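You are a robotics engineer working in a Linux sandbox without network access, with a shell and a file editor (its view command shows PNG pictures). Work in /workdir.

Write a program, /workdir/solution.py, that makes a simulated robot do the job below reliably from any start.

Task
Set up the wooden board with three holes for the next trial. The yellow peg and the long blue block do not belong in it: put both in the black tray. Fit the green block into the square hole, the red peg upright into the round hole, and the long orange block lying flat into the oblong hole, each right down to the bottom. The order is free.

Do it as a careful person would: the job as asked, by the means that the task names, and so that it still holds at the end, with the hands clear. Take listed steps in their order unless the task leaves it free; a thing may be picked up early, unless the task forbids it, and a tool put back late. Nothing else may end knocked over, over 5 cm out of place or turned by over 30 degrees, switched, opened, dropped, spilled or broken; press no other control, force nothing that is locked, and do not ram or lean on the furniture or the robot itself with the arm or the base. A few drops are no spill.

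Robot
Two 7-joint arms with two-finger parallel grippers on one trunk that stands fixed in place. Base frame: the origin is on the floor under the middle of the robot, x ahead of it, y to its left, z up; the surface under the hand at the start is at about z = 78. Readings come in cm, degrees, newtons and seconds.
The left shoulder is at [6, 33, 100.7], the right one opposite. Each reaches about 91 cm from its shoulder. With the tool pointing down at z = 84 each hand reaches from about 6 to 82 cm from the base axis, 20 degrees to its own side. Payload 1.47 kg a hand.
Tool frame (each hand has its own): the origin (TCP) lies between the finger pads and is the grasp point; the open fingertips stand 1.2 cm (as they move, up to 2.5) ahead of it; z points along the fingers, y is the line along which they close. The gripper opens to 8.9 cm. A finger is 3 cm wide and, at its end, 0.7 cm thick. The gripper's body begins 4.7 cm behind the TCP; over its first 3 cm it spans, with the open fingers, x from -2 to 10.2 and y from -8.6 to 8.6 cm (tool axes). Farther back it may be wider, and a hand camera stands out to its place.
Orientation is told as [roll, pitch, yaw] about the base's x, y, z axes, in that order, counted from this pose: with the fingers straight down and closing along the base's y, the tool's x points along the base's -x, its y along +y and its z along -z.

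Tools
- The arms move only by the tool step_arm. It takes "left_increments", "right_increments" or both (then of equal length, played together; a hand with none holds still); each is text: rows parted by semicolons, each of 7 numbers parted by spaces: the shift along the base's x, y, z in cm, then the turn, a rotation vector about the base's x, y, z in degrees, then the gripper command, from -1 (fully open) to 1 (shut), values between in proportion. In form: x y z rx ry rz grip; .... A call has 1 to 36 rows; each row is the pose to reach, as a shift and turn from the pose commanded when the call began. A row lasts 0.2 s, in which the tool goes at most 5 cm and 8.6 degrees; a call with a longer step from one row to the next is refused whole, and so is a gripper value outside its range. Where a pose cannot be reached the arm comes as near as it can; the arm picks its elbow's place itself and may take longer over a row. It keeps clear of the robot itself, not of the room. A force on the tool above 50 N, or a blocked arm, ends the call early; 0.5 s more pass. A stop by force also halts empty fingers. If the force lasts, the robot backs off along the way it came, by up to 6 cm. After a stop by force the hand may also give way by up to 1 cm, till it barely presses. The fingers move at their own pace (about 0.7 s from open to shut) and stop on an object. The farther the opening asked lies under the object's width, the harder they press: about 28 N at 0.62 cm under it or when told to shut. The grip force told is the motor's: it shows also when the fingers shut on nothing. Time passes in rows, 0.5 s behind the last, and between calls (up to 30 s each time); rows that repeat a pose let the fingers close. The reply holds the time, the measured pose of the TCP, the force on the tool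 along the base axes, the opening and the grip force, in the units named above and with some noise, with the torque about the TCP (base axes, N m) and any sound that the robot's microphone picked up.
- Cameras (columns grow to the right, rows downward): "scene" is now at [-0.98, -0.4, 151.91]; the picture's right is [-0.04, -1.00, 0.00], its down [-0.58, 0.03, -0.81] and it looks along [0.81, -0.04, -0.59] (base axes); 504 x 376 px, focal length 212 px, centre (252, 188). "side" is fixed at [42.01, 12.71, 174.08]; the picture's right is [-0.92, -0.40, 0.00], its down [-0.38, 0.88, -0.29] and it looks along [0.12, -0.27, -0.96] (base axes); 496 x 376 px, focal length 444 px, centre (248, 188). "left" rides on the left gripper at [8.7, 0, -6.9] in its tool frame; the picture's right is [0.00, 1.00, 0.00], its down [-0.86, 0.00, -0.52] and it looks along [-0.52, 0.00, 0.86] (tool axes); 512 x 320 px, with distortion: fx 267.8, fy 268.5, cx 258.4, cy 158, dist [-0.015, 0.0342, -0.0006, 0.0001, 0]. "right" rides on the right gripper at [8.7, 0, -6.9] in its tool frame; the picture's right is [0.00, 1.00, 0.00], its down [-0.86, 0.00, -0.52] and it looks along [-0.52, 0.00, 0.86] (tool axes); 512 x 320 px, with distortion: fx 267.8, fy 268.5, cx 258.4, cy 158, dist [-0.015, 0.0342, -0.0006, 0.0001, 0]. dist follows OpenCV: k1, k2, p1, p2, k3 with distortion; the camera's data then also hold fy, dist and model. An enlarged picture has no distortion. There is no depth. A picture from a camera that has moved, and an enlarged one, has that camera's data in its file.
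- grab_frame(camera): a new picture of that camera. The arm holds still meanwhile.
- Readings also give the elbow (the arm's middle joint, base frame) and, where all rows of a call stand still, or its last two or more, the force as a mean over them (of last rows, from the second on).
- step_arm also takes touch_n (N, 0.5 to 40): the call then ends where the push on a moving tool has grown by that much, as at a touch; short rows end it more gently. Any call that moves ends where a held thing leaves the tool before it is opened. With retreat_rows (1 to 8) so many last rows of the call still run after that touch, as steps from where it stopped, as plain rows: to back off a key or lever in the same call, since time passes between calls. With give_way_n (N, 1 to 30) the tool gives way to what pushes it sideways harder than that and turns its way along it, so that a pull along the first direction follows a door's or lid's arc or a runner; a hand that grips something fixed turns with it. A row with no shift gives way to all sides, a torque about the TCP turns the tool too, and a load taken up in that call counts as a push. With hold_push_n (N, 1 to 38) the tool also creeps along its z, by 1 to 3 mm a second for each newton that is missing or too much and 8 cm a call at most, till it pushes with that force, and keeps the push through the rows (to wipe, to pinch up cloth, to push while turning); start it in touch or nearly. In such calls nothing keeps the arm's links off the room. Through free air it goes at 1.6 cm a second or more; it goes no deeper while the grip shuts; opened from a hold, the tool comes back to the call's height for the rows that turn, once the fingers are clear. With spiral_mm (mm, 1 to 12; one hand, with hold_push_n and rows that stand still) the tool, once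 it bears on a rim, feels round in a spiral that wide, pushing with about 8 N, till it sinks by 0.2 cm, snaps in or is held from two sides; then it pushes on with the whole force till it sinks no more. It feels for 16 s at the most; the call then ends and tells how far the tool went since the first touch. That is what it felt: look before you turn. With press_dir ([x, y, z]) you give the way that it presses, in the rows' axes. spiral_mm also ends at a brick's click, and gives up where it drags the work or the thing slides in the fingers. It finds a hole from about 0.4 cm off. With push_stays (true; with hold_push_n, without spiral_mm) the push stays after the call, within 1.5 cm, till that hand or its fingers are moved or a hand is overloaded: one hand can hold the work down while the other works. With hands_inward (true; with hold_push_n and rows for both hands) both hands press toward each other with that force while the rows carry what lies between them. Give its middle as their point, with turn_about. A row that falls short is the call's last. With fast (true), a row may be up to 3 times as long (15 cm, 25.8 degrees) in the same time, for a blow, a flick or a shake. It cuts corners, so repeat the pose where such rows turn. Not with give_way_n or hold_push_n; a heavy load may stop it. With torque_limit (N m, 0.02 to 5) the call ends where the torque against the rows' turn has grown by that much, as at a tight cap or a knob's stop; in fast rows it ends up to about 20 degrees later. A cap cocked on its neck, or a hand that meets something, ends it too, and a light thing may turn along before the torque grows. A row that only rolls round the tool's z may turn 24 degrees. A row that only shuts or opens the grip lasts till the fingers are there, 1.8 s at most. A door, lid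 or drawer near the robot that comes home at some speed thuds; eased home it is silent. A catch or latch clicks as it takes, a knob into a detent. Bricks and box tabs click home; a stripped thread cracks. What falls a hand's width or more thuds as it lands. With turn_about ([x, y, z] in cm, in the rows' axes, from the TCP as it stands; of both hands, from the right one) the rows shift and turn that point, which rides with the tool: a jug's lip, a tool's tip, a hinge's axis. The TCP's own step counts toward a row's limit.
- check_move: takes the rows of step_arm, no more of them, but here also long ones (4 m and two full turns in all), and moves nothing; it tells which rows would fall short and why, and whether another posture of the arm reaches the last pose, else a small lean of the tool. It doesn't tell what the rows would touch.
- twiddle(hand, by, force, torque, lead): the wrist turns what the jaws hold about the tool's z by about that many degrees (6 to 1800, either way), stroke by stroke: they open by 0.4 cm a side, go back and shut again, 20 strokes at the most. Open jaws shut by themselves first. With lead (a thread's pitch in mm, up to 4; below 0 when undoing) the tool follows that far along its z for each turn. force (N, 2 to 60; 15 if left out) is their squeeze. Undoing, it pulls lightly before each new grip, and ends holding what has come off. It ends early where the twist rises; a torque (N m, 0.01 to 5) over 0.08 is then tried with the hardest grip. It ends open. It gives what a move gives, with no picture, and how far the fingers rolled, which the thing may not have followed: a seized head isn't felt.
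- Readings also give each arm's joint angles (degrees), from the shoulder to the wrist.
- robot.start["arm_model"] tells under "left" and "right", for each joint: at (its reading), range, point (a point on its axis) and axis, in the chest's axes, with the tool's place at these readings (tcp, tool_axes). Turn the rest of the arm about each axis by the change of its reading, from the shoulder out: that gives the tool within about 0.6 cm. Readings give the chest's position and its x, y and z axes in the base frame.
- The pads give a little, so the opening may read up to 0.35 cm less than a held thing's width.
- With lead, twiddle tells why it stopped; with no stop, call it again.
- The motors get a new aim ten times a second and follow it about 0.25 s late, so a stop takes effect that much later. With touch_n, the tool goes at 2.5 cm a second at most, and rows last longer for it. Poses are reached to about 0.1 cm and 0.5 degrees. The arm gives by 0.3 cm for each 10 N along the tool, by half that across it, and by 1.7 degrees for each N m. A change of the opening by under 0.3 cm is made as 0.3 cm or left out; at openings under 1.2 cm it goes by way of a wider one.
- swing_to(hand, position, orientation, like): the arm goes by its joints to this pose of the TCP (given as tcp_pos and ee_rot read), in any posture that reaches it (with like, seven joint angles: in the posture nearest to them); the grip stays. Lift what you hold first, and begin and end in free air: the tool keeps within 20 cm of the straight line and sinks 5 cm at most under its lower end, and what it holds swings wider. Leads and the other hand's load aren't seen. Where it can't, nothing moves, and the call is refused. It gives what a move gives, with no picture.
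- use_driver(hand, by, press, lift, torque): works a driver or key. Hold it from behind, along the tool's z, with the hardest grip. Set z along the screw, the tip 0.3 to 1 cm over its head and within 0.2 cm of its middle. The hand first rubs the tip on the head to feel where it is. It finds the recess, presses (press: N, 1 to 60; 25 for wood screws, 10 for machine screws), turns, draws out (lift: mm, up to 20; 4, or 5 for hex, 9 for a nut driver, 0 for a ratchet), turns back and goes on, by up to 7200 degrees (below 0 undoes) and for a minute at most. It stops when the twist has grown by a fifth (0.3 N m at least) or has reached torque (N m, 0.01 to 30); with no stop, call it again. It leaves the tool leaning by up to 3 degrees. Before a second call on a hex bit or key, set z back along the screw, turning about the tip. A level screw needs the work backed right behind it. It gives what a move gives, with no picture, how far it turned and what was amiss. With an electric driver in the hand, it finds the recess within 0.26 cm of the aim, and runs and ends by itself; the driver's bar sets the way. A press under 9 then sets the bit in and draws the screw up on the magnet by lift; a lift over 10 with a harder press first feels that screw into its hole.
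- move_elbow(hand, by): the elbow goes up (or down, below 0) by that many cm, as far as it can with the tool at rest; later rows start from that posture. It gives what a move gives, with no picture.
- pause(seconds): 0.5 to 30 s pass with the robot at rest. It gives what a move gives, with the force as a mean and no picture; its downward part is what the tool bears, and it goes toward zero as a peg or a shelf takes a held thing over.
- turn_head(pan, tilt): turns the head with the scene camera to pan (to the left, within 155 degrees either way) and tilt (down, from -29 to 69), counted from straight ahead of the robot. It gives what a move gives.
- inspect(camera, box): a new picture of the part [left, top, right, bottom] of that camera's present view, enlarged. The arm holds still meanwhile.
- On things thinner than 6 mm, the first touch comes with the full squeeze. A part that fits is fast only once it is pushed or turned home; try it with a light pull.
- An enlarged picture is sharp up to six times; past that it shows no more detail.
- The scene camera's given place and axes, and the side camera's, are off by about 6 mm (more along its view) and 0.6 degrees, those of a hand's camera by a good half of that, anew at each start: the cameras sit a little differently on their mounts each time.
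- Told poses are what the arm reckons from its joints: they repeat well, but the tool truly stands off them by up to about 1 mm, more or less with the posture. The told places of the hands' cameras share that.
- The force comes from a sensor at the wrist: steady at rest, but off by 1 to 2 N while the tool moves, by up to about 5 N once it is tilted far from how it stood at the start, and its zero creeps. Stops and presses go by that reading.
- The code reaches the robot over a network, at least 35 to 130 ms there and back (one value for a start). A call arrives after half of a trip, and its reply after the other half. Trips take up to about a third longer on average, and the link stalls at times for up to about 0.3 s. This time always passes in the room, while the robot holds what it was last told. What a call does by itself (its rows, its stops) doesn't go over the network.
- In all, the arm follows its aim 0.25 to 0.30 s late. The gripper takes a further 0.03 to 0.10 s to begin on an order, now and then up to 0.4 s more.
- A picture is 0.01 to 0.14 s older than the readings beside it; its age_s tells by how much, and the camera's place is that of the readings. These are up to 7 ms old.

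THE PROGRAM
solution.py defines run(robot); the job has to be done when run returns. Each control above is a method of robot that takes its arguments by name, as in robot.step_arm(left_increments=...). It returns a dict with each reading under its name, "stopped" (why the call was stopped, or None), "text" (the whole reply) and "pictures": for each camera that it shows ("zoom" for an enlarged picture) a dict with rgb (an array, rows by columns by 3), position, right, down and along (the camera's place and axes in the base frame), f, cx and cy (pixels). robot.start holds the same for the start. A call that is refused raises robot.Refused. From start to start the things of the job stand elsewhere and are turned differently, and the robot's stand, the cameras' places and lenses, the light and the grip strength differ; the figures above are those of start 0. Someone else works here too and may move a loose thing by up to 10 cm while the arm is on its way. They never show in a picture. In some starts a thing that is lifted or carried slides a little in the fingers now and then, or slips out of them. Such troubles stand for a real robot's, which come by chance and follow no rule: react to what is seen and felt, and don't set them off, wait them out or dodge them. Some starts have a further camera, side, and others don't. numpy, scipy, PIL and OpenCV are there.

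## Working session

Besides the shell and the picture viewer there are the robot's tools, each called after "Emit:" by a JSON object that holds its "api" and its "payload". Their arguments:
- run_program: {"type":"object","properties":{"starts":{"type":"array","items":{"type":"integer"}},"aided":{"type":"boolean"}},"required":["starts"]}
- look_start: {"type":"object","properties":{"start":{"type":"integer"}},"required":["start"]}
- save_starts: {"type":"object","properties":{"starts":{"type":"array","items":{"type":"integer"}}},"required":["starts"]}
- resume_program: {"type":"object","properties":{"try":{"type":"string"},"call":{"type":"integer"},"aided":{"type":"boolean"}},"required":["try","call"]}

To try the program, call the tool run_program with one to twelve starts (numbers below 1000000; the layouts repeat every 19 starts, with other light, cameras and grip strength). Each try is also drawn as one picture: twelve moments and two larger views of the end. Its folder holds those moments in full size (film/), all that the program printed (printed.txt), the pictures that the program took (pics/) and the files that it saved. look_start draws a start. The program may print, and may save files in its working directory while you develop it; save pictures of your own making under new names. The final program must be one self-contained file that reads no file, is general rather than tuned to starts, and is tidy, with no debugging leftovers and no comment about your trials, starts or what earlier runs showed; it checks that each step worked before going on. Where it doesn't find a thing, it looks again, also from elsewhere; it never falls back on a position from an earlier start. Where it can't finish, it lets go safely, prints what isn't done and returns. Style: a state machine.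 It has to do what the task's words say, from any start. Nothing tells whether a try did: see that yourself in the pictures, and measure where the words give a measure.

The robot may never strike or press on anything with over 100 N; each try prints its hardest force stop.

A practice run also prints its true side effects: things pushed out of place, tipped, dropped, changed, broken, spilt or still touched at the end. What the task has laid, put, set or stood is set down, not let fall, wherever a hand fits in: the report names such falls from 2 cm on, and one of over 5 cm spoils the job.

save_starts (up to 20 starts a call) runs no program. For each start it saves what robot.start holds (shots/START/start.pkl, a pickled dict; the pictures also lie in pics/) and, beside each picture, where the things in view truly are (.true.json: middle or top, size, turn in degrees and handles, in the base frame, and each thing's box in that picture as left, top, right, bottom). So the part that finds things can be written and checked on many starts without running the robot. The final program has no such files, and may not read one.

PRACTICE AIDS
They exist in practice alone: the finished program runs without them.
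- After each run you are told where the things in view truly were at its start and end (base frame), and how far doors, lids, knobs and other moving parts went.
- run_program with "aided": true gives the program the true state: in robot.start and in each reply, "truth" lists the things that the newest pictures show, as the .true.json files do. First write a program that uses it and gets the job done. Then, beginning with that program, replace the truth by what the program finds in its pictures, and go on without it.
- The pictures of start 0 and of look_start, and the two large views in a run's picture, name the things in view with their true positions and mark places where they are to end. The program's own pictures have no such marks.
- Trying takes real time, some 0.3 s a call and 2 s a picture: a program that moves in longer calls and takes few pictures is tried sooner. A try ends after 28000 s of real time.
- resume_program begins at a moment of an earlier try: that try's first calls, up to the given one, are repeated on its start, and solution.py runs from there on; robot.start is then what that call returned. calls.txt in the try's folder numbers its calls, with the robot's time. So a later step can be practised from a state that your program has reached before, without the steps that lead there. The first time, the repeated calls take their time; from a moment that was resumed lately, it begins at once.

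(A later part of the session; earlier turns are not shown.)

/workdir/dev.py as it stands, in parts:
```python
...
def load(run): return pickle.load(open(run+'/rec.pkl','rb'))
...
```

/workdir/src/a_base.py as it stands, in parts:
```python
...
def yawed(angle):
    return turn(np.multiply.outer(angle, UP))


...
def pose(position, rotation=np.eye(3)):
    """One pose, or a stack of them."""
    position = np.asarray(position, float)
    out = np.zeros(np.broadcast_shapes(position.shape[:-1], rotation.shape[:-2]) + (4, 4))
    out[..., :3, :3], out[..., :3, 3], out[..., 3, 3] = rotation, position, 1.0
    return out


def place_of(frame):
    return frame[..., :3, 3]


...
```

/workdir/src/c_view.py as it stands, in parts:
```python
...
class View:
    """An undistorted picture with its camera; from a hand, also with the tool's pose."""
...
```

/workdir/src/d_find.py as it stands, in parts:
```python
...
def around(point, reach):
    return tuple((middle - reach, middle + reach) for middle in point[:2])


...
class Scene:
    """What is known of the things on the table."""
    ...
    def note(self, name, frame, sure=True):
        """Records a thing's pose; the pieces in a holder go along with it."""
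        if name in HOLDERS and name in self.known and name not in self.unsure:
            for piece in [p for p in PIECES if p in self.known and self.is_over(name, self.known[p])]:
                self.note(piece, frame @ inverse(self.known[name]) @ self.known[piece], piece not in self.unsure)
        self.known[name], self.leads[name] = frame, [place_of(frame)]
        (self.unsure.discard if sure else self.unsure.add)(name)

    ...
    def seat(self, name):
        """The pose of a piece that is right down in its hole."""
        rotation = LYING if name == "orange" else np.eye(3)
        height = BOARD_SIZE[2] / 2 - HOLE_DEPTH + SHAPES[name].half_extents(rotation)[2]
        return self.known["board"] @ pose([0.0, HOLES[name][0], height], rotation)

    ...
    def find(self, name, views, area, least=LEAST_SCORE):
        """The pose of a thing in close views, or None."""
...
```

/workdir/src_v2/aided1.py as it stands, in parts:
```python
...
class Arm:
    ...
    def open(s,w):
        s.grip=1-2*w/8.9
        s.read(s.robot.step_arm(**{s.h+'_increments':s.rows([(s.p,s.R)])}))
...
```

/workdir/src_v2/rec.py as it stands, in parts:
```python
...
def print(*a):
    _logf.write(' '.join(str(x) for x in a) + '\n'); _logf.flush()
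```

Emit:
{"api": "run_program", "payload": {"starts": [103,102,224,270,282,245,213,279,300,269,237,250], "aided": true}}

```text
start 103: the program ran to its end; ended at 324 s after 184 calls; force stops 0; side effects: none; picture: runs/019_start103/film.png
truly, at the start (base frame, cm): round peg middle [40.0, 16.8, 81.8], turned 180.0 degrees; tray top [62.4, 3.9, 78.4], turned 95.0 degrees; long blue block middle [40.0, 4.7, 81.8], turned 180.0 degrees; green block middle [63.8, -25.8, 79.5], turned -123.0 degrees; square hole top [40.0, 16.8, 78.8], turned 180.0 degrees; round peg middle [67.9, 32.5, 81.0], turned 57.0 degrees; round hole top [40.0, 11.5, 78.8], turned 180.0 degrees; long orange block middle [43.3, -7.5, 79.5], turned 103.0 degrees; oblong hole top [40.0, 4.7, 78.8], turned 180.0 degrees; long red block middle [50.2, -20.4, 79.5], turned 180.0 degrees; purple block middle [60.2, -19.9, 79.5], turned 178.0 degrees; long red block middle [50.2, -30.4, 79.5], turned -179.0 degrees; fitting board middle [40.0, 10.0, 79.3], turned 180.0 degrees; sorting tray middle [62.4, 3.9, 79.6], turned 95.0 degrees; purple block middle [70.0, -19.6, 79.5], turned 179.0 degrees; orange block middle [60.0, -39.6, 79.5], turned -179.0 degrees
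truly, at the end (base frame, cm): round peg middle [61.2, 7.3, 81.4], turned -179.0 degrees; tray top [62.4, 3.9, 78.4], turned 95.0 degrees; long blue block middle [61.8, 0.2, 81.4], turned 170.0 degrees; green block middle [39.9, 16.7, 80.3], turned -90.0 degrees; square hole top [40.0, 16.8, 78.8], turned 180.0 degrees; round peg middle [40.0, 11.5, 81.8], turned 58.0 degrees; round hole top [40.0, 11.5, 78.8], turned 180.0 degrees; long orange block middle [40.1, 4.7, 80.3], turned -179.0 degrees; oblong hole top [40.0, 4.7, 78.8], turned 180.0 degrees; scale power button middle [54.9, 57.5, 80.1], slid to -0.0 (shut 0.0, open 0.2); block scale tare button middle [54.9, 46.5, 79.9], slid to -0.0 (shut 0.0, open 0.2); block scale middle [63.5, 52.0, 78.9], turned -90.0 degrees; orange block middle [60.0, -39.6, 79.5], turned -179.0 degrees; long red block middle [50.2, -30.4, 79.5], turned -179.0 degrees
truly, parts that move: scale power button slides from 0 (shut) to 2 (open) mm: -0 at the start, -0 to -0 on the way, -0 at the end; block scale tare button slides from 0 (shut) to 2 (open) mm: -0 at the start, -0 to -0 on the way, -0 at the end; block box lid turns from 0 (shut) to 104 (open) degrees: -0 at the start, -0 to -0 on the way, -0 at the end; timer stop button slides from 0 (shut) to 3 (open) mm: -0 at the start, -0 to -0 on the way, -0 at the end; timer start button slides from 0 (shut) to 3 (open) mm: -0 at the start, -0 to -0 on the way, -0 at the end
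All five pieces are in place.

start 102: the program ran to its end; ended at 443 s after 293 calls; force stops 0; side effects: none; picture: runs/019_start102/film.png
truly, at the start (base frame, cm): round peg middle [53.6, 11.8, 81.8], turned 180.0 degrees; tray top [68.2, -4.6, 78.4], turned -105.0 degrees; long blue block middle [53.6, -0.3, 81.8], turned 180.0 degrees; green block middle [69.1, -27.1, 79.5], turned -6.0 degrees; square hole top [53.6, 11.8, 78.8], turned 180.0 degrees; round peg middle [73.1, 17.4, 81.0], turned -128.0 degrees; round hole top [53.6, 6.5, 78.8], turned 180.0 degrees; long orange block middle [55.2, -23.1, 79.5], turned 164.0 degrees; oblong hole top [53.6, -0.3, 78.8], turned 180.0 degrees; fitting board middle [53.6, 5.0, 79.3], turned 180.0 degrees; block scale tare button middle [49.9, 41.5, 79.9], slid to -0.0 (shut 0.0, open 0.2); long red block middle [63.8, -25.4, 79.5], turned 180.0 degrees; long red block middle [63.8, -35.4, 79.5], turned -179.0 degrees; sorting tray middle [68.2, -4.6, 79.6], turned -105.0 degrees; block scale middle [58.5, 47.0, 78.9], turned -90.0 degrees; purple block middle [73.8, -24.9, 79.5], turned 178.0 degrees
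truly, at the end (base frame, cm): round peg middle [68.4, -0.9, 81.4], turned 179.0 degrees; tray top [68.2, -4.6, 78.4], turned -105.0 degrees; long blue block middle [66.4, -7.7, 81.4], turned -180.0 degrees; green block middle [53.7, 11.9, 80.3], turned -3.0 degrees; square hole top [53.6, 11.8, 78.8], turned 180.0 degrees; round peg middle [53.7, 6.5, 81.8], turned -128.0 degrees; round hole top [53.6, 6.5, 78.8], turned 180.0 degrees; long orange block middle [53.6, -0.1, 80.3], turned -179.0 degrees; oblong hole top [53.6, -0.3, 78.8], turned 180.0 degrees; scale power button middle [49.9, 52.5, 80.1], slid to -0.0 (shut 0.0, open 0.2); block scale tare button middle [49.9, 41.5, 79.9], slid to -0.0 (shut 0.0, open 0.2); block scale middle [58.5, 47.0, 78.9], turned -90.0 degrees
truly, parts that move: block scale tare button slides from 0 (shut) to 2 (open) mm: -0 at the start, -0 to -0 on the way, -0 at the end; scale power button slides from 0 (shut) to 2 (open) mm: -0 at the start, -0 to -0 on the way, -0 at the end; block box lid turns from 0 (shut) to 104 (open) degrees: -0 at the start, -0 to -0 on the way, -0 at the end; timer reset button slides from 0 (shut) to 3 (open) mm: -0 at the start, -0 to -0 on the way, -0 at the end; timer start button slides from 0 (shut) to 3 (open) mm: -0 at the start, -0 to -0 on the way, -0 at the end; timer stop button slides from 0 (shut) to 3 (open) mm: -0 at the start, -0 to -0 on the way, -0 at the end
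All five pieces are in place.

start 224: the program ran to its end; ended at 309 s after 184 calls; force stops 0; side effects: none; picture: runs/019_start224/film.png
truly, at the start (base frame, cm): round peg middle [50.0, 6.9, 81.8], turned -180.0 degrees; tray top [69.1, 3.8, 78.4], turned -16.0 degrees; long blue block middle [50.0, -5.2, 81.8], turned -180.0 degrees; green block middle [67.5, -42.8, 79.5], turned 116.0 degrees; square hole top [50.0, 6.9, 78.8], turned -180.0 degrees; round peg middle [70.6, 26.8, 81.0], turned -128.0 degrees; round hole top [50.0, 1.6, 78.8], turned -180.0 degrees; long orange block middle [56.5, -16.6, 79.5], turned -82.0 degrees; oblong hole top [50.0, -5.2, 78.8], turned -180.0 degrees; fitting board middle [50.0, 0.1, 79.3], turned -180.0 degrees; long red block middle [60.2, -30.3, 79.5], turned -180.0 degrees; block scale tare button middle [49.9, 41.5, 79.9], slid to -0.0 (shut 0.0, open 0.2)
truly, at the end (base frame, cm): round peg middle [65.6, 3.9, 81.4], turned -180.0 degrees; tray top [69.1, 3.8, 78.4], turned -16.0 degrees; long blue block middle [72.4, 2.0, 81.4], turned -165.0 degrees; green block middle [50.0, 6.9, 80.3], turned -180.0 degrees; square hole top [50.0, 6.9, 78.8], turned 180.0 degrees; round peg middle [50.0, 1.5, 81.8], turned -128.0 degrees; round hole top [50.0, 1.6, 78.8], turned 180.0 degrees; long orange block middle [50.2, -5.2, 80.3], turned 0.0 degrees; oblong hole top [50.0, -5.2, 78.8], turned 180.0 degrees; scale power button middle [49.9, 52.5, 80.1], slid to -0.0 (shut 0.0, open 0.2); block scale tare button middle [49.9, 41.5, 79.9], slid to -0.0 (shut 0.0, open 0.2); block scale middle [58.5, 47.0, 78.9], turned -90.0 degrees; long red block middle [60.2, -40.3, 79.5],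 turned -179.0 degrees; orange block middle [70.0, -49.5, 79.5], turned -179.0 degrees
truly, parts that move: block scale tare button slides from 0 (shut) to 2 (open) mm: -0 at the start, -0 to -0 on the way, -0 at the end; scale power button slides from 0 (shut) to 2 (open) mm: -0 at the start, -0 to -0 on the way, -0 at the end; timer reset button slides from 0 (shut) to 3 (open) mm: -0 at the start, -0 to -0 on the way, -0 at the end; block box lid turns from 0 (shut) to 104 (open) degrees: -0 at the start, -0 to -0 on the way, -0 at the end
All five pieces are in place.

start 270: the program ran to its end; ended at 321 s after 184 calls; force stops 0; side effects: none; picture: runs/019_start270/film.png
truly, at the start (base frame, cm): round peg middle [50.0, 2.7, 81.8], turned 180.0 degrees; tray top [67.5, 11.7, 78.4], turned 91.0 degrees; long blue block middle [50.0, -9.4, 81.8], turned 180.0 degrees; green block middle [65.2, -40.8, 79.5], turned -57.0 degrees; square hole top [50.0, 2.7, 78.8], turned 180.0 degrees; round peg middle [64.6, 23.7, 81.0], turned 96.0 degrees; round hole top [50.0, -2.6, 78.8], turned 180.0 degrees; long orange block middle [57.3, -22.5, 79.5], turned -107.0 degrees; oblong hole top [50.0, -9.4, 78.8], turned 180.0 degrees; fitting board middle [50.0, -4.1, 79.3], turned 180.0 degrees; long red block middle [60.2, -34.5, 79.5], turned 180.0 degrees; long red block middle [60.2, -44.5, 79.5], turned -179.0 degrees; purple block middle [70.2, -34.0, 79.5], turned 178.0 degrees; sorting tray middle [67.5, 11.7, 79.6], turned 91.0 degrees; block scale tare button middle [49.9, 41.5, 79.9], slid to -0.0 (shut 0.0, open 0.2)
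truly, at the end (base frame, cm): round peg middle [66.6, 8.0, 81.4], turned -180.0 degrees; tray top [67.5, 11.7, 78.4], turned 91.0 degrees; long blue block middle [66.4, 15.3, 81.4], turned -179.0 degrees; green block middle [50.0, 2.8, 80.3], turned -90.0 degrees; square hole top [50.0, 2.7, 78.8], turned 180.0 degrees; round peg middle [50.0, -2.6, 81.8], turned 96.0 degrees; round hole top [50.0, -2.6, 78.8], turned 180.0 degrees; long orange block middle [50.0, -9.3, 80.3], turned 0.0 degrees; oblong hole top [50.0, -9.4, 78.8], turned 180.0 degrees; block scale tare button middle [49.9, 41.5, 79.9], slid to -0.0 (shut 0.0, open 0.2); block scale middle [58.5, 47.0, 78.9], turned -90.0 degrees; long red block middle [60.2, -44.5, 79.5], turned -179.0 degrees; orange block middle [70.0, -53.7, 79.5], turned -179.0 degrees; long red block middle [60.2, -34.5, 79.5], turned 180.0 degrees
truly, parts that move: block scale tare button slides from 0 (shut) to 2 (open) mm: -0 at the start, -0 to -0 on the way, -0 at the end; scale power button slides from 0 (shut) to 2 (open) mm: -0 at the start, -0 to -0 on the way, -0 at the end; timer reset button slides from 0 (shut) to 3 (open) mm: -0 at the start, -0 to -0 on the way, -0 at the end; timer stop button slides from 0 (shut) to 3 (open) mm: -0 at the start, -0 to -0 on the way, -0 at the end; block box lid turns from 0 (shut) to 104 (open) degrees: -0 at the start, -0 to -0 on the way, -0 at the end; timer start button slides from 0 (shut) to 3 (open) mm: -0 at the start, -0 to -0 on the way, -0 at the end
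All five pieces are in place.

start 282: the program ran to its end; ended at 341 s after 199 calls; force stops 0; side effects: none; picture: runs/019_start282/film.png
truly, at the start (base frame, cm): round peg middle [50.0, 7.7, 81.8], turned 180.0 degrees; tray top [69.3, -1.8, 78.4], turned 51.0 degrees; long blue block middle [50.0, -4.4, 81.8], turned 180.0 degrees; green block middle [71.4, -43.9, 79.5], turned 117.0 degrees; square hole top [50.0, 7.7, 78.8], turned 180.0 degrees; round peg middle [71.7, 16.7, 81.0], turned 60.0 degrees; round hole top [50.0, 2.4, 78.8], turned 180.0 degrees; long orange block middle [57.9, -18.7, 79.5], turned -63.0 degrees; oblong hole top [50.0, -4.4, 78.8], turned 180.0 degrees; fitting board middle [50.0, 0.9, 79.3], turned 180.0 degrees; long red block middle [60.2, -29.5, 79.5], turned 180.0 degrees; block scale tare button middle [49.9, 41.5, 79.9], slid to -0.0 (shut 0.0, open 0.2); long red block middle [60.2, -39.5, 79.5], turned -179.0 degrees; purple block middle [70.2, -29.0, 79.5], turned 178.0 degrees; sorting tray middle [69.3, -1.8, 79.6], turned 51.0 degrees; block scale middle [58.5, 47.0, 78.9], turned -90.0 degrees
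truly, at the end (base frame, cm): round peg middle [66.2, -4.0, 81.4], turned 172.0 degrees; tray top [69.3, -1.8, 78.4], turned 51.0 degrees; long blue block middle [70.8, 1.6, 81.4], turned -173.0 degrees; green block middle [50.0, 7.7, 80.3], turned -180.0 degrees; square hole top [50.0, 7.7, 78.8], turned 180.0 degrees; round peg middle [50.0, 2.3, 81.8], turned 59.0 degrees; round hole top [50.0, 2.4, 78.8], turned 180.0 degrees; long orange block middle [50.0, -4.4, 80.3], turned 0.0 degrees; oblong hole top [50.0, -4.4, 78.8], turned 180.0 degrees; scale power button middle [49.9, 52.5, 80.1], slid to -0.0 (shut 0.0, open 0.2); block scale tare button middle [49.9, 41.5, 79.9], slid to -0.0 (shut 0.0, open 0.2); block scale middle [58.5, 47.0, 78.9], turned -90.0 degrees; long red block middle [60.2, -39.5, 79.5], turned -179.0 degrees; orange block middle [70.0, -48.8, 79.5], turned -179.0 degrees
truly, parts that move: block scale tare button slides from 0 (shut) to 2 (open) mm: -0 at the start, -0 to -0 on the way, -0 at the end; scale power button slides from 0 (shut) to 2 (open) mm: -0 at the start, -0 to -0 on the way, -0 at the end; timer reset button slides from 0 (shut) to 3 (open) mm: -0 at the start, -0 to -0 on the way, -0 at the end; timer stop button slides from 0 (shut) to 3 (open) mm: -0 at the start, -0 to -0 on the way, -0 at the end; timer start button slides from 0 (shut) to 3 (open) mm: -0 at the start, -0 to -0 on the way, -0 at the end; block box lid turns from 0 (shut) to 104 (open) degrees: -0 at the start, -0 to -0 on the way, -0 at the end
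All five pieces are in place.

start 245: the program ran to its end; ended at 327 s after 184 calls; force stops 0; side effects: none; picture: runs/019_start245/film.png
truly, at the start (base frame, cm): round peg middle [50.0, 9.3, 81.8], turned 180.0 degrees; tray top [68.2, 2.4, 78.4], turned 154.0 degrees; long blue block middle [50.0, -2.8, 81.8], turned 180.0 degrees; green block middle [71.6, -39.4, 79.5], turned -152.0 degrees; square hole top [50.0, 9.3, 78.8], turned 180.0 degrees; round peg middle [61.9, 23.4, 81.0], turned 171.0 degrees; round hole top [50.0, 4.0, 78.8], turned 180.0 degrees; long orange block middle [59.0, -9.2, 79.5], turned 92.0 degrees; oblong hole top [50.0, -2.8, 78.8], turned 180.0 degrees; fitting board middle [50.0, 2.5, 79.3], turned 180.0 degrees; long red block middle [60.2, -27.9, 79.5], turned 180.0 degrees; long red block middle [60.2, -37.9, 79.5], turned -179.0 degrees; purple block middle [70.2, -27.4, 79.5], turned 178.0 degrees; sorting tray middle [68.2, 2.4, 79.6], turned 154.0 degrees; block scale tare button middle [49.9, 46.5, 79.9], slid to -0.0 (shut 0.0, open 0.2)
truly, at the end (base frame, cm): round peg middle [64.6, 3.1, 81.4], turned -179.0 degrees; tray top [68.2, 2.4, 78.4], turned 154.0 degrees; long blue block middle [71.1, 0.0, 81.4], turned 169.0 degrees; green block middle [50.0, 9.3, 80.3], turned 180.0 degrees; square hole top [50.0, 9.3, 78.8], turned 180.0 degrees; round peg middle [50.0, 3.9, 81.8], turned 171.0 degrees; round hole top [50.0, 4.0, 78.8], turned 180.0 degrees; long orange block middle [50.0, -2.8, 80.3], turned 180.0 degrees; oblong hole top [50.0, -2.8, 78.8], turned 180.0 degrees; block scale tare button middle [49.9, 46.5, 79.9], slid to -0.0 (shut 0.0, open 0.2); block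 scale middle [58.5, 52.0, 78.9], turned -90.0 degrees; long red block middle [60.2, -37.9, 79.5], turned -179.0 degrees; orange block middle [70.0, -47.1, 79.5], turned -179.0 degrees
truly, parts that move: block scale tare button slides from 0 (shut) to 2 (open) mm: -0 at the start, -0 to -0 on the way, -0 at the end; scale power button slides from 0 (shut) to 2 (open) mm: -0 at the start, -0 to -0 on the way, -0 at the end; timer reset button slides from 0 (shut) to 3 (open) mm: -0 at the start, -0 to -0 on the way, -0 at the end; timer stop button slides from 0 (shut) to 3 (open) mm: -0 at the start, -0 to -0 on the way, -0 at the end; block box lid turns from 0 (shut) to 104 (open) degrees: -0 at the start, -0 to -0 on the way, -0 at the end
All five pieces are in place.

start 213: the program ran to its end; ended at 317 s after 184 calls; force stops 0; side effects: none; picture: runs/019_start213/film.png
truly, at the start (base frame, cm): round peg middle [50.0, 2.7, 81.8], turned -180.0 degrees; tray top [67.5, 11.7, 78.4], turned 91.0 degrees; long blue block middle [50.0, -9.4, 81.8], turned -180.0 degrees; green block middle [65.2, -40.8, 79.5], turned -56.0 degrees; square hole top [50.0, 2.7, 78.8], turned -180.0 degrees; round peg middle [64.6, 23.7, 81.0], turned 96.0 degrees; round hole top [50.0, -2.6, 78.8], turned -180.0 degrees; long orange block middle [57.3, -22.5, 79.5], turned -107.0 degrees; oblong hole top [50.0, -9.4, 78.8], turned -180.0 degrees; fitting board middle [50.0, -4.1, 79.3], turned -180.0 degrees; block scale tare button middle [49.9, 41.5, 79.9], slid to -0.0 (shut 0.0, open 0.2); sorting tray middle [67.5, 11.7, 79.6], turned 91.0 degrees; long red block middle [60.2, -34.5, 79.5], turned -180.0 degrees
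truly, at the end (base frame, cm): round peg middle [66.6, 8.1, 81.4], turned -180.0 degrees; tray top [67.5, 11.7, 78.4], turned 91.0 degrees; long blue block middle [66.6, 15.3, 81.4], turned -179.0 degrees; green block middle [49.9, 2.8, 80.3], turned -91.0 degrees; square hole top [50.0, 2.7, 78.8], turned -180.0 degrees; round peg middle [50.0, -2.5, 81.8], turned 96.0 degrees; round hole top [50.0, -2.6, 78.8], turned -180.0 degrees; long orange block middle [49.8, -9.4, 80.3], turned 0.0 degrees; oblong hole top [50.0, -9.4, 78.8], turned -180.0 degrees; scale power button middle [49.9, 52.5, 80.1], slid to -0.0 (shut 0.0, open 0.2); block scale tare button middle [49.9, 41.5, 79.9], slid to -0.0 (shut 0.0, open 0.2); block scale middle [58.5, 47.0, 78.9], turned -90.0 degrees; long red block middle [60.2, -44.5, 79.5], turned -179.0 degrees; orange block middle [70.0, -53.7, 79.5], turned -179.0 degrees; long red block middle [60.2, -34.5, 79.5], turned -180.0 degrees
truly, parts that move: block scale tare button slides from 0 (shut) to 2 (open) mm: -0 at the start, -0 to -0 on the way, -0 at the end; scale power button slides from 0 (shut) to 2 (open) mm: -0 at the start, -0 to -0 on the way, -0 at the end; timer reset button slides from 0 (shut) to 3 (open) mm: -0 at the start, -0 to -0 on the way, -0 at the end; block box lid turns from 0 (shut) to 104 (open) degrees: -0 at the start, -0 to -0 on the way, -0 at the end
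All five pieces are in place.

start 279: the program ran to its end; ended at 310 s after 184 calls; force stops 0; side effects: none; picture: runs/019_start279/film.png
truly, at the start (base frame, cm): round peg middle [50.0, -3.7, 81.8], turned 180.0 degrees; tray top [68.7, -4.4, 78.4], turned 121.0 degrees; long blue block middle [50.0, -15.8, 81.8], turned 180.0 degrees; green block middle [73.7, -49.8, 79.5], turned -14.0 degrees; square hole top [50.0, -3.7, 78.8], turned 180.0 degrees; round peg middle [67.6, 19.0, 81.0], turned 172.0 degrees; round hole top [50.0, -9.0, 78.8], turned 180.0 degrees; long orange block middle [63.2, -23.0, 79.5], turned -145.0 degrees; oblong hole top [50.0, -15.8, 78.8], turned 180.0 degrees; block scale tare button middle [49.9, 36.5, 79.9], slid to -0.0 (shut 0.0, open 0.2); fitting board middle [50.0, -10.5, 79.3], turned 180.0 degrees; sorting tray middle [68.7, -4.4, 79.6], turned 121.0 degrees; long red block middle [60.2, -40.9, 79.5], turned 180.0 degrees; block scale middle [58.5, 42.0, 78.9], turned -90.0 degrees
truly, at the end (base frame, cm): round peg middle [66.1, -1.9, 81.4], turned -179.0 degrees; tray top [68.7, -4.4, 78.4], turned 121.0 degrees; long blue block middle [69.8, -8.0, 81.4], turned -179.0 degrees; green block middle [49.9, -3.7, 80.3], turned 1.0 degrees; square hole top [50.0, -3.7, 78.8], turned -180.0 degrees; round peg middle [50.1, -9.1, 81.8], turned 172.0 degrees; round hole top [50.0, -9.0, 78.8], turned -180.0 degrees; long orange block middle [49.9, -16.0, 80.3], turned 179.0 degrees; oblong hole top [50.0, -15.8, 78.8], turned -180.0 degrees; long red block middle [60.2, -50.9, 79.5], turned -179.0 degrees; block scale tare button middle [49.9, 36.5, 79.9], slid to -0.0 (shut 0.0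, open 0.2); block scale middle [58.5, 42.0, 78.9], turned -90.0 degrees; long red block middle [60.2, -40.9, 79.5], turned 180.0 degrees; orange block middle [70.0, -60.1, 79.5], turned -179.0 degrees
truly, parts that move: block scale tare button slides from 0 (shut) to 2 (open) mm: -0 at the start, -0 to -0 on the way, -0 at the end; scale power button slides from 0 (shut) to 2 (open) mm: -0 at the start, -0 to -0 on the way, -0 at the end; timer reset button slides from 0 (shut) to 3 (open) mm: -0 at the start, -0 to -0 on the way, -0 at the end; timer stop button slides from 0 (shut) to 3 (open) mm: -0 at the start, -0 to -0 on the way, -0 at the end; block box lid turns from 0 (shut) to 104 (open) degrees: -0 at the start, -0 to -0 on the way, -0 at the end; timer start button slides from 0 (shut) to 3 (open) mm: -0 at the start, -0 to -0 on the way, -0 at the end
All five pieces are in place.

start 300: the program ran to its end; ended at 316 s after 184 calls; force stops 0; side effects: none; picture: runs/019_start300/film.png
truly, at the start (base frame, cm): round peg middle [50.0, 6.9, 81.8], turned 180.0 degrees; tray top [69.1, 3.8, 78.4], turned -16.0 degrees; long blue block middle [50.0, -5.2, 81.8], turned 180.0 degrees; green block middle [67.5, -42.8, 79.5], turned 116.0 degrees; square hole top [50.0, 6.9, 78.8], turned 180.0 degrees; round peg middle [70.6, 26.8, 81.0], turned -129.0 degrees; round hole top [50.0, 1.6, 78.8], turned 180.0 degrees; long orange block middle [56.5, -16.6, 79.5], turned -82.0 degrees; oblong hole top [50.0, -5.2, 78.8], turned 180.0 degrees; fitting board middle [50.0, 0.1, 79.3], turned 180.0 degrees; long red block middle [60.2, -30.3, 79.5], turned 180.0 degrees; sorting tray middle [69.1, 3.8, 79.6], turned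 -16.0 degrees; block scale tare button middle [49.9, 41.5, 79.9], slid to -0.0 (shut 0.0, open 0.2); long red block middle [60.2, -40.3, 79.5], turned -179.0 degrees; purple block middle [70.2, -29.8, 79.5], turned 178.0 degrees; block scale middle [58.5, 47.0, 78.9], turned -90.0 degrees
truly, at the end (base frame, cm): round peg middle [65.5, 3.8, 81.4], turned 179.0 degrees; tray top [69.1, 3.8, 78.4], turned -16.0 degrees; long blue block middle [72.4, 1.9, 81.4], turned -166.0 degrees; green block middle [50.1, 6.8, 80.3], turned 180.0 degrees; square hole top [50.0, 6.9, 78.8], turned 180.0 degrees; round peg middle [50.1, 1.5, 81.8], turned -129.0 degrees; round hole top [50.0, 1.6, 78.8], turned 180.0 degrees; long orange block middle [50.0, -5.2, 80.3], turned 1.0 degrees; oblong hole top [50.0, -5.2, 78.8], turned 180.0 degrees; block scale tare button middle [49.9, 41.5, 79.9], slid to -0.0 (shut 0.0, open 0.2); block scale middle [58.5, 47.0, 78.9], turned -90.0 degrees; long red block middle [60.2, -40.3, 79.5], turned -179.0 degrees; orange block middle [70.0, -49.5, 79.5], turned -179.0 degrees
truly, parts that move: block scale tare button slides from 0 (shut) to 2 (open) mm: -0 at the start, -0 to -0 on the way, -0 at the end; scale power button slides from 0 (shut) to 2 (open) mm: -0 at the start, -0 to -0 on the way, -0 at the end; timer reset button slides from 0 (shut) to 3 (open) mm: -0 at the start, -0 to -0 on the way, -0 at the end; timer stop button slides from 0 (shut) to 3 (open) mm: -0 at the start, -0 to -0 on the way, -0 at the end; block box lid turns from 0 (shut) to 104 (open) degrees: -0 at the start, -0 to -0 on the way, -0 at the end; timer start button slides from 0 (shut) to 3 (open) mm: -0 at the start, -0 to -0 on the way, -0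 at the end
All five pieces are in place.

start 269: the program ran to its end; ended at 326 s after 184 calls; force stops 0; side effects: none; picture: runs/019_start269/film.png
truly, at the start (base frame, cm): round peg middle [54.6, 16.8, 81.8], turned 180.0 degrees; tray top [70.8, 18.2, 78.4], turned 105.0 degrees; long blue block middle [54.6, 4.7, 81.8], turned 180.0 degrees; green block middle [68.5, -37.8, 79.5], turned 74.0 degrees; square hole top [54.6, 16.8, 78.8], turned 180.0 degrees; round peg middle [67.1, 32.2, 81.0], turned 2.0 degrees; round hole top [54.6, 11.5, 78.8], turned 180.0 degrees; long orange block middle [58.7, -7.3, 79.5], turned -18.0 degrees; oblong hole top [54.6, 4.7, 78.8], turned 180.0 degrees; long red block middle [64.8, -20.4, 79.5], turned 180.0 degrees; fitting board middle [54.6, 10.0, 79.3], turned 180.0 degrees; long red block middle [64.8, -30.4, 79.5], turned -179.0 degrees; purple block middle [74.8, -19.9, 79.5], turned 178.0 degrees; sorting tray middle [70.8, 18.2, 79.6], turned 105.0 degrees; block scale tare button middle [64.9, 46.5, 79.9], slid to -0.0 (shut 0.0, open 0.2)
truly, at the end (base frame, cm): round peg middle [69.0, 21.3, 81.4], turned -180.0 degrees; tray top [70.8, 18.2, 78.4], turned 105.0 degrees; long blue block middle [70.9, 14.5, 81.4], turned -179.0 degrees; green block middle [54.6, 16.7, 80.3], turned 89.0 degrees; square hole top [54.6, 16.8, 78.8], turned 180.0 degrees; round peg middle [54.6, 11.5, 81.8], turned 2.0 degrees; round hole top [54.6, 11.5, 78.8], turned 180.0 degrees; long orange block middle [54.8, 4.7, 80.3], turned 0.0 degrees; oblong hole top [54.6, 4.7, 78.8], turned 180.0 degrees; scale power button middle [64.9, 57.5, 80.1], slid to -0.0 (shut 0.0, open 0.2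); block scale tare button middle [64.9, 46.5, 79.9], slid to -0.0 (shut 0.0, open 0.2)
truly, parts that move: block scale tare button slides from 0 (shut) to 2 (open) mm: -0 at the start, -0 to -0 on the way, -0 at the end; scale power button slides from 0 (shut) to 2 (open) mm: -0 at the start, -0 to -0 on the way, -0 at the end; block box lid turns from 0 (shut) to 104 (open) degrees: -0 at the start, -0 to -0 on the way, -0 at the end
All five pieces are in place.

start 237: the program ran to its end; ended at 315 s after 184 calls; force stops 0; side effects: none; picture: runs/019_start237/film.png
truly, at the start (base frame, cm): round peg middle [50.0, 2.7, 81.8], turned 180.0 degrees; tray top [66.1, 4.2, 78.4], turned -65.0 degrees; long blue block middle [50.0, -9.4, 81.8], turned 180.0 degrees; green block middle [65.5, -40.9, 79.5], turned -160.0 degrees; square hole top [50.0, 2.7, 78.8], turned 180.0 degrees; round peg middle [73.3, 17.6, 81.0], turned 57.0 degrees; round hole top [50.0, -2.6, 78.8], turned 180.0 degrees; long orange block middle [63.6, -21.2, 79.5], turned 148.0 degrees; oblong hole top [50.0, -9.4, 78.8], turned 180.0 degrees; fitting board middle [50.0, -4.1, 79.3], turned 180.0 degrees; block scale tare button middle [49.9, 36.5, 79.9], slid to -0.0 (shut 0.0, open 0.2); sorting tray middle [66.1, 4.2, 79.6], turned -65.0 degrees; long red block middle [60.2, -34.5, 79.5], turned 180.0 degrees; block scale middle [58.5, 42.0, 78.9], turned -90.0 degrees; long red block middle [60.2, -44.5, 79.5], turned -179.0 degrees; purple block middle [70.2, -34.0, 79.5], turned 178.0 degrees
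truly, at the end (base frame, cm): round peg middle [63.7, 7.1, 81.4], turned 175.0 degrees; tray top [66.1, 4.2, 78.4], turned -65.0 degrees; long blue block middle [66.9, 0.4, 81.4], turned -170.0 degrees; green block middle [49.9, 2.6, 80.3], turned 178.0 degrees; square hole top [50.0, 2.7, 78.8], turned 180.0 degrees; round peg middle [50.1, -2.7, 81.8], turned 56.0 degrees; round hole top [50.0, -2.6, 78.8], turned 180.0 degrees; long orange block middle [50.2, -9.4, 80.3], turned 180.0 degrees; oblong hole top [50.0, -9.4, 78.8], turned 180.0 degrees; block scale tare button middle [49.9, 36.5, 79.9], slid to -0.0 (shut 0.0, open 0.2); long red block middle [60.2, -44.5, 79.5], turned -179.0 degrees; block scale middle [58.5, 42.0, 78.9], turned -90.0 degrees; orange block middle [70.0, -53.7, 79.5], turned -179.0 degrees; long red block middle [60.2, -34.5, 79.5], turned 180.0 degrees
truly, parts that move: block scale tare button slides from 0 (shut) to 2 (open) mm: -0 at the start, -0 to -0 on the way, -0 at the end; scale power button slides from 0 (shut) to 2 (open) mm: -0 at the start, -0 to -0 on the way, -0 at the end; timer reset button slides from 0 (shut) to 3 (open) mm: -0 at the start, -0 to -0 on the way, -0 at the end; timer stop button slides from 0 (shut) to 3 (open) mm: -0 at the start, -0 to -0 on the way, -0 at the end; block box lid turns from 0 (shut) to 104 (open) degrees: -0 at the start, -0 to -0 on the way, -0 at the end; timer start button slides from 0 (shut) to 3 (open) mm: -0 at the start, -0 to -0 on the way, -0 at the end
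All five pieces are in place.

start 250: the program did not end by itself; ended at 300 s after 177 calls; force stops 0; side effects: none; picture: runs/019_start250/film.png
truly, at the start (base frame, cm): round peg middle [54.6, 16.8, 81.8], turned 180.0 degrees; tray top [70.8, 18.2, 78.4], turned 105.0 degrees; long blue block middle [54.6, 4.7, 81.8], turned 180.0 degrees; green block middle [68.5, -37.8, 79.5], turned 74.0 degrees; square hole top [54.6, 16.8, 78.8], turned 180.0 degrees; round peg middle [67.1, 32.2, 81.0], turned 2.0 degrees; round hole top [54.6, 11.5, 78.8], turned 180.0 degrees; long orange block middle [58.7, -7.3, 79.5], turned -18.0 degrees; oblong hole top [54.6, 4.7, 78.8], turned 180.0 degrees; scale power button middle [64.9, 57.5, 80.1], slid to -0.0 (shut 0.0, open 0.2); fitting board middle [54.6, 10.0, 79.3], turned 180.0 degrees; block scale tare button middle [64.9, 46.5, 79.9], slid to -0.0 (shut 0.0, open 0.2); long red block middle [64.8, -20.4, 79.5], turned 180.0 degrees
truly, at the end (base frame, cm): round peg middle [69.0, 21.2, 81.4], turned 179.0 degrees; tray top [70.8, 18.2, 78.4], turned 105.0 degrees; long blue block middle [70.9, 14.4, 81.4], turned -180.0 degrees; green block middle [54.7, 16.9, 80.3], turned 90.0 degrees; square hole top [54.6, 16.8, 78.8], turned 180.0 degrees; round peg middle [54.5, 11.5, 81.8], turned 3.0 degrees; round hole top [54.6, 11.5, 78.8], turned 180.0 degrees; long orange block middle [54.6, 4.7, 80.3], turned 0.0 degrees; oblong hole top [54.6, 4.7, 78.8], turned 180.0 degrees; fitting board middle [54.6, 10.0, 79.3], turned 180.0 degrees; sorting tray middle [70.8, 18.2, 79.6], turned 105.0 degrees; long red block middle [64.8, -20.4, 79.5], turned 180.0 degrees; purple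 block middle [74.8, -19.9, 79.5], turned 178.0 degrees; long red block middle [64.8, -30.4, 79.5], turned -179.0 degrees; block scale tare button middle [64.9, 46.5, 79.9], slid to -0.0 (shut 0.0, open 0.2); purple block middle [84.6, -19.6, 79.5], turned 179.0 degrees
truly, parts that move: scale power button slides from 0 (shut) to 2 (open) mm: -0 at the start, -0 to -0 on the way, -0 at the end; block scale tare button slides from 0 (shut) to 2 (open) mm: -0 at the start, -0 to -0 on the way, -0 at the end; block box lid turns from 0 (shut) to 104 (open) degrees: -0 at the start, -0 to -0 on the way, -0 at the end
```

```bash
cd /workdir && python lg.py '013*'
```

```text
(no output)
```

```bash
cd /workdir && python lg.py '019*'; ls runs/019_start250; cat runs/019_start250/printed.txt; tail -5 runs/019_start250/calls.txt; tail -12 runs/019_start250/log.txt | cut -c1-200; dmesg 2>/dev/null | tail -5
```

```text
019_start102 |Yl y.75 p8/2.8 h.51 s0.04 |Br b.84 p0/2.8 s0.04 |Or o.86 p0/1.8*END s0.55 **SURVEY@#124 **SURVEY@#131 **SURVEY@#143 |Gr **green=None |Gr **green=None |Gl **green=None |Gl **green=None |Gl **green=None |Gr **green=None |Gr **green=None |Gr **green=None |Gl **green=None |Gl **green=None |Gr **green=None |Gr g.85 |Gr g.83 p0/2.2 s0.65 |Rl r.67 p8/2.8 s1.63 s-0.03 END 443
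019_start103 |Yl y.72 p0/2.8 slid(-0.1,0.8,1) s0.06 |Bl b.91 p0/2.8 s0.02 |Or o.87 p0/2.2 s0.54 |Gr g.88 p0/2.2 s0.34 |Rl r.71 p0/2.8 s-0.02 END 324
019_start213 |Yl y.73 p0/2.8 s-0.02 |Bl b.83 p0/2.8 s-0.02 |Or o.77 p0/2.2 s0.64 |Gr g.88 p0/2.2 s0.75 |Rl r.74 p0/2.8 s0.06 END 317
019_start224 |Yr y.79 p8/2.8 s-0.00 |Br b.85 p16/2.7 s-0.01 |Or o.68 p0/2.2 s0.61 |Gr g.89 p0/2.2 s0.56 |Rl r.60 p0/2.8 s0.00 END 309
019_start237 |Yr y.59 p8/2.8 s0.11 |Br b.70 p8/2.8 s0.04 |Or o.78 p0/1.8*END s0.70 |Gr g.87 p0/2.2 s0.53 |Rl r.76 p8/2.8 s0.06 END 315
019_start245 |Yl y.80 p0/2.8 slid(-0.2,0.9,-1) s-0.05 |Bl b.83 p16/2.7 s-0.03 |Or o.70 p0/2.2 s0.63 |Gr g.83 p0/2.2 slid(-0.1,0.4,1) s0.16 |Rl r.63 p0/2.8 s0.06 END 327
019_start250 |Yl y.72 p0/2.8 s0.08 |Bl b.84 p0/2.8 s0.07 |Or o.86 p0/2.2 s0.66 |Gr g.79 p0/2.2 s0.57 |Rl r.74 p0/2.8 s0.29
019_start269 |Yl y.74 p0/2.8 s0.06 |Bl b.85 p0/2.8 s0.11 |Or o.88 p0/2.2 s0.60 |Gr g.80 p0/2.2 s0.56 |Rl r.66 p0/2.8 s0.18 END 326
019_start270 |Yl y.74 p0/2.8 s0.10 |Bl b.83 p0/2.8 h.49 s0.03 |Or o.77 p0/2.2 s0.44 |Gr g.89 p0/2.2 s0.60 |Rl r.71 p0/2.8 h.59 s0.00 END 321
019_start279 |Yr y.72 p0/2.8 s0.02 |Br b.79 p0/2.8 s0.06 |Or o.68 p0/2.2 s0.42 |Gr g.73 p16/2.6 s0.41 |Rl r.71 p0/2.8 s0.03 END 310
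019_start282 |Yr y.77 p0/2.8 s0.11 |Br b.80 p16/2.7 s0.03 |Or o.69 p0/2.2 slid(0.1,0.5,-1) s0.16 |Gr g.86 p0/2.2 **give_way failed |Gr g.89 p0/2.2 s0.33 |Rl r.70 p0/2.8 s0.09 END 341
019_start300 |Yr y.84 p8/2.8 s0.04 |Br b.78 p16/2.7 s-0.01 |Or o.68 p0/2.2 s0.64 |Gr g.90 p0/2.2 s0.58 |Rl r.71 p0/2.8 s0.04 END 316
calls.txt
film
film.png
log.txt
pics
printed.txt
solution.py
173 295.6 s step_arm
174 295.7 s inspect
175 295.8 s check_move
176 299.8 s step_arm
177 299.9 s inspect
    hover board at [54.66 11.54 88.39] goal [54.65 11.53 84.58] pitch 0 twist 9 stretch 46.4 w 3.00
[284s #165 p42] align red left 
    find_held 0.81 slid [ 0.25  0.04 -0.29] [0.   0.6  0.01] [54.9  11.43 85.89] yaw 165.0 zz 1.00 | err [-0.    0.03  0.29] dyaw -17.0 tilt 1
    is_confirmed True wood 0.65 [54.51 10.06 79.29] yaw -179.7 zz 1.00 | err [-0.09  0.06 -0.01] dyaw 0.3 tilt 0
[286s #167 p43] lower red left board
    stop#168 stopped in row 17 (left hand): the force on the to [54.32, 11.63, 84.59] [0.1, -0.7, 0.3]
    shortfall 0.29 xy [ 0.03 -0.02]
[290s #168 p43] release red left 
[294s #171 p43] check board left 
    find board 0.67 [54.56 10.   79.29] yaw -179.6 zz 1.00 | err [-0.04  0.   -0.01] dyaw 0.4 tilt 0
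    find orange 0.88 [54.58  4.68 80.29] yaw 0.2 zz 0.00 | err [-0.02 -0.02 -0.01] dyaw 0.2 tilt 0
    find green 0.73 [54.48 17.01 80.29] yaw -0.8 zz 1.00 | err [-0.22  0.11 -0.01] dyaw -0.8 tilt 0
```

```bash
cd /workdir && ls -d runs/01[3-9]* | tr '\n' ' '; ls -l --time-style=full-iso runs/019_*/log.txt | awk '{print $7,$9}' | cut -c1-8,19- | sort | tr '\n' ' '; ls -l --time-style=full-iso runs/019_start250 | awk '{print $7,$9}'; uptime; cat > t38.py <<'E'
from dev import *
import resource
fs=sorted(glob.glob('runs/019_start250/pics/*_zoom.json'))[-2:]; vs=[]
for f in fs:
    p=json.load(open(f)); p['rgb']=cv2.imread(f[:-4]+'png')[...,::-1].copy(); vs.append(View(p))
sc=Scene(); sc.table_z=77.99; sc.note('board',pose([54.56,10,79.29],yawed(-179.6)))
for n in('board','orange','green','red'):
    t=time.process_time(); f=sc.find(n,vs,around(place_of(sc.seat(n)),2.0) if n!='board' else around([54.6,10],12))
    print(n,place_of(f),time.process_time()-t,resource.getrusage(0).ru_maxrss/1024,'MB')
E
python t38.py; grep -h END runs/019*/log.txt
```

```text
runs/019_start102 runs/019_start103 runs/019_start213 runs/019_start224 runs/019_start237 runs/019_start245 runs/019_start250 runs/019_start269 runs/019_start270 runs/019_start279 runs/019_start282 runs/019_start300 12:48:32 runs/019_start250/log.txt 12:50:43 runs/019_start269/log.txt 12:50:49 runs/019_start245/log.txt 12:51:01 runs/019_start237/log.txt 12:51:01 runs/019_start279/log.txt 12:51:31 runs/019_start224/log.txt 12:51:35 runs/019_start103/log.txt 12:51:45 runs/019_start300/log.txt 12:51:51 runs/019_start213/log.txt 12:51:59 runs/019_start270/log.txt 12:52:39 runs/019_start282/log.txt 12:55:03 runs/019_start102/log.txt  
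00:00:00.000000000 calls.txt
12:50:52.019171497 film
00:00:00.000000000 film.png
12:48:32.179165599 log.txt
12:48:26.358602236 pics
12:37:36.612266752 printed.txt
12:37:36.068901593 solution.py
 12:56:18 up  5:13,  0 users,  load average: 0.08, 2.95, 3.23
board [54.67 10.19 79.29] 3.2287219560000002 238.359375 MB
orange [54.77  4.88 80.29] 1.4579989590000002 238.359375 MB
green [54.38 17.02 80.29] 0.146280387 238.359375 MB
red [54.61 11.64 81.79] 0.9644664909999996 295.05859375 MB
END 442.70 cpu 85.65
END 323.80 cpu 78.46
END 317.40 cpu 82.45
END 309.10 cpu 74.04
END 314.80 cpu 90.10
END 326.90 cpu 79.26
END 326.40 cpu 83.73
END 320.80 cpu 80.58
END 310.00 cpu 73.35
END 340.70 cpu 85.58
END 315.50 cpu 78.94
```

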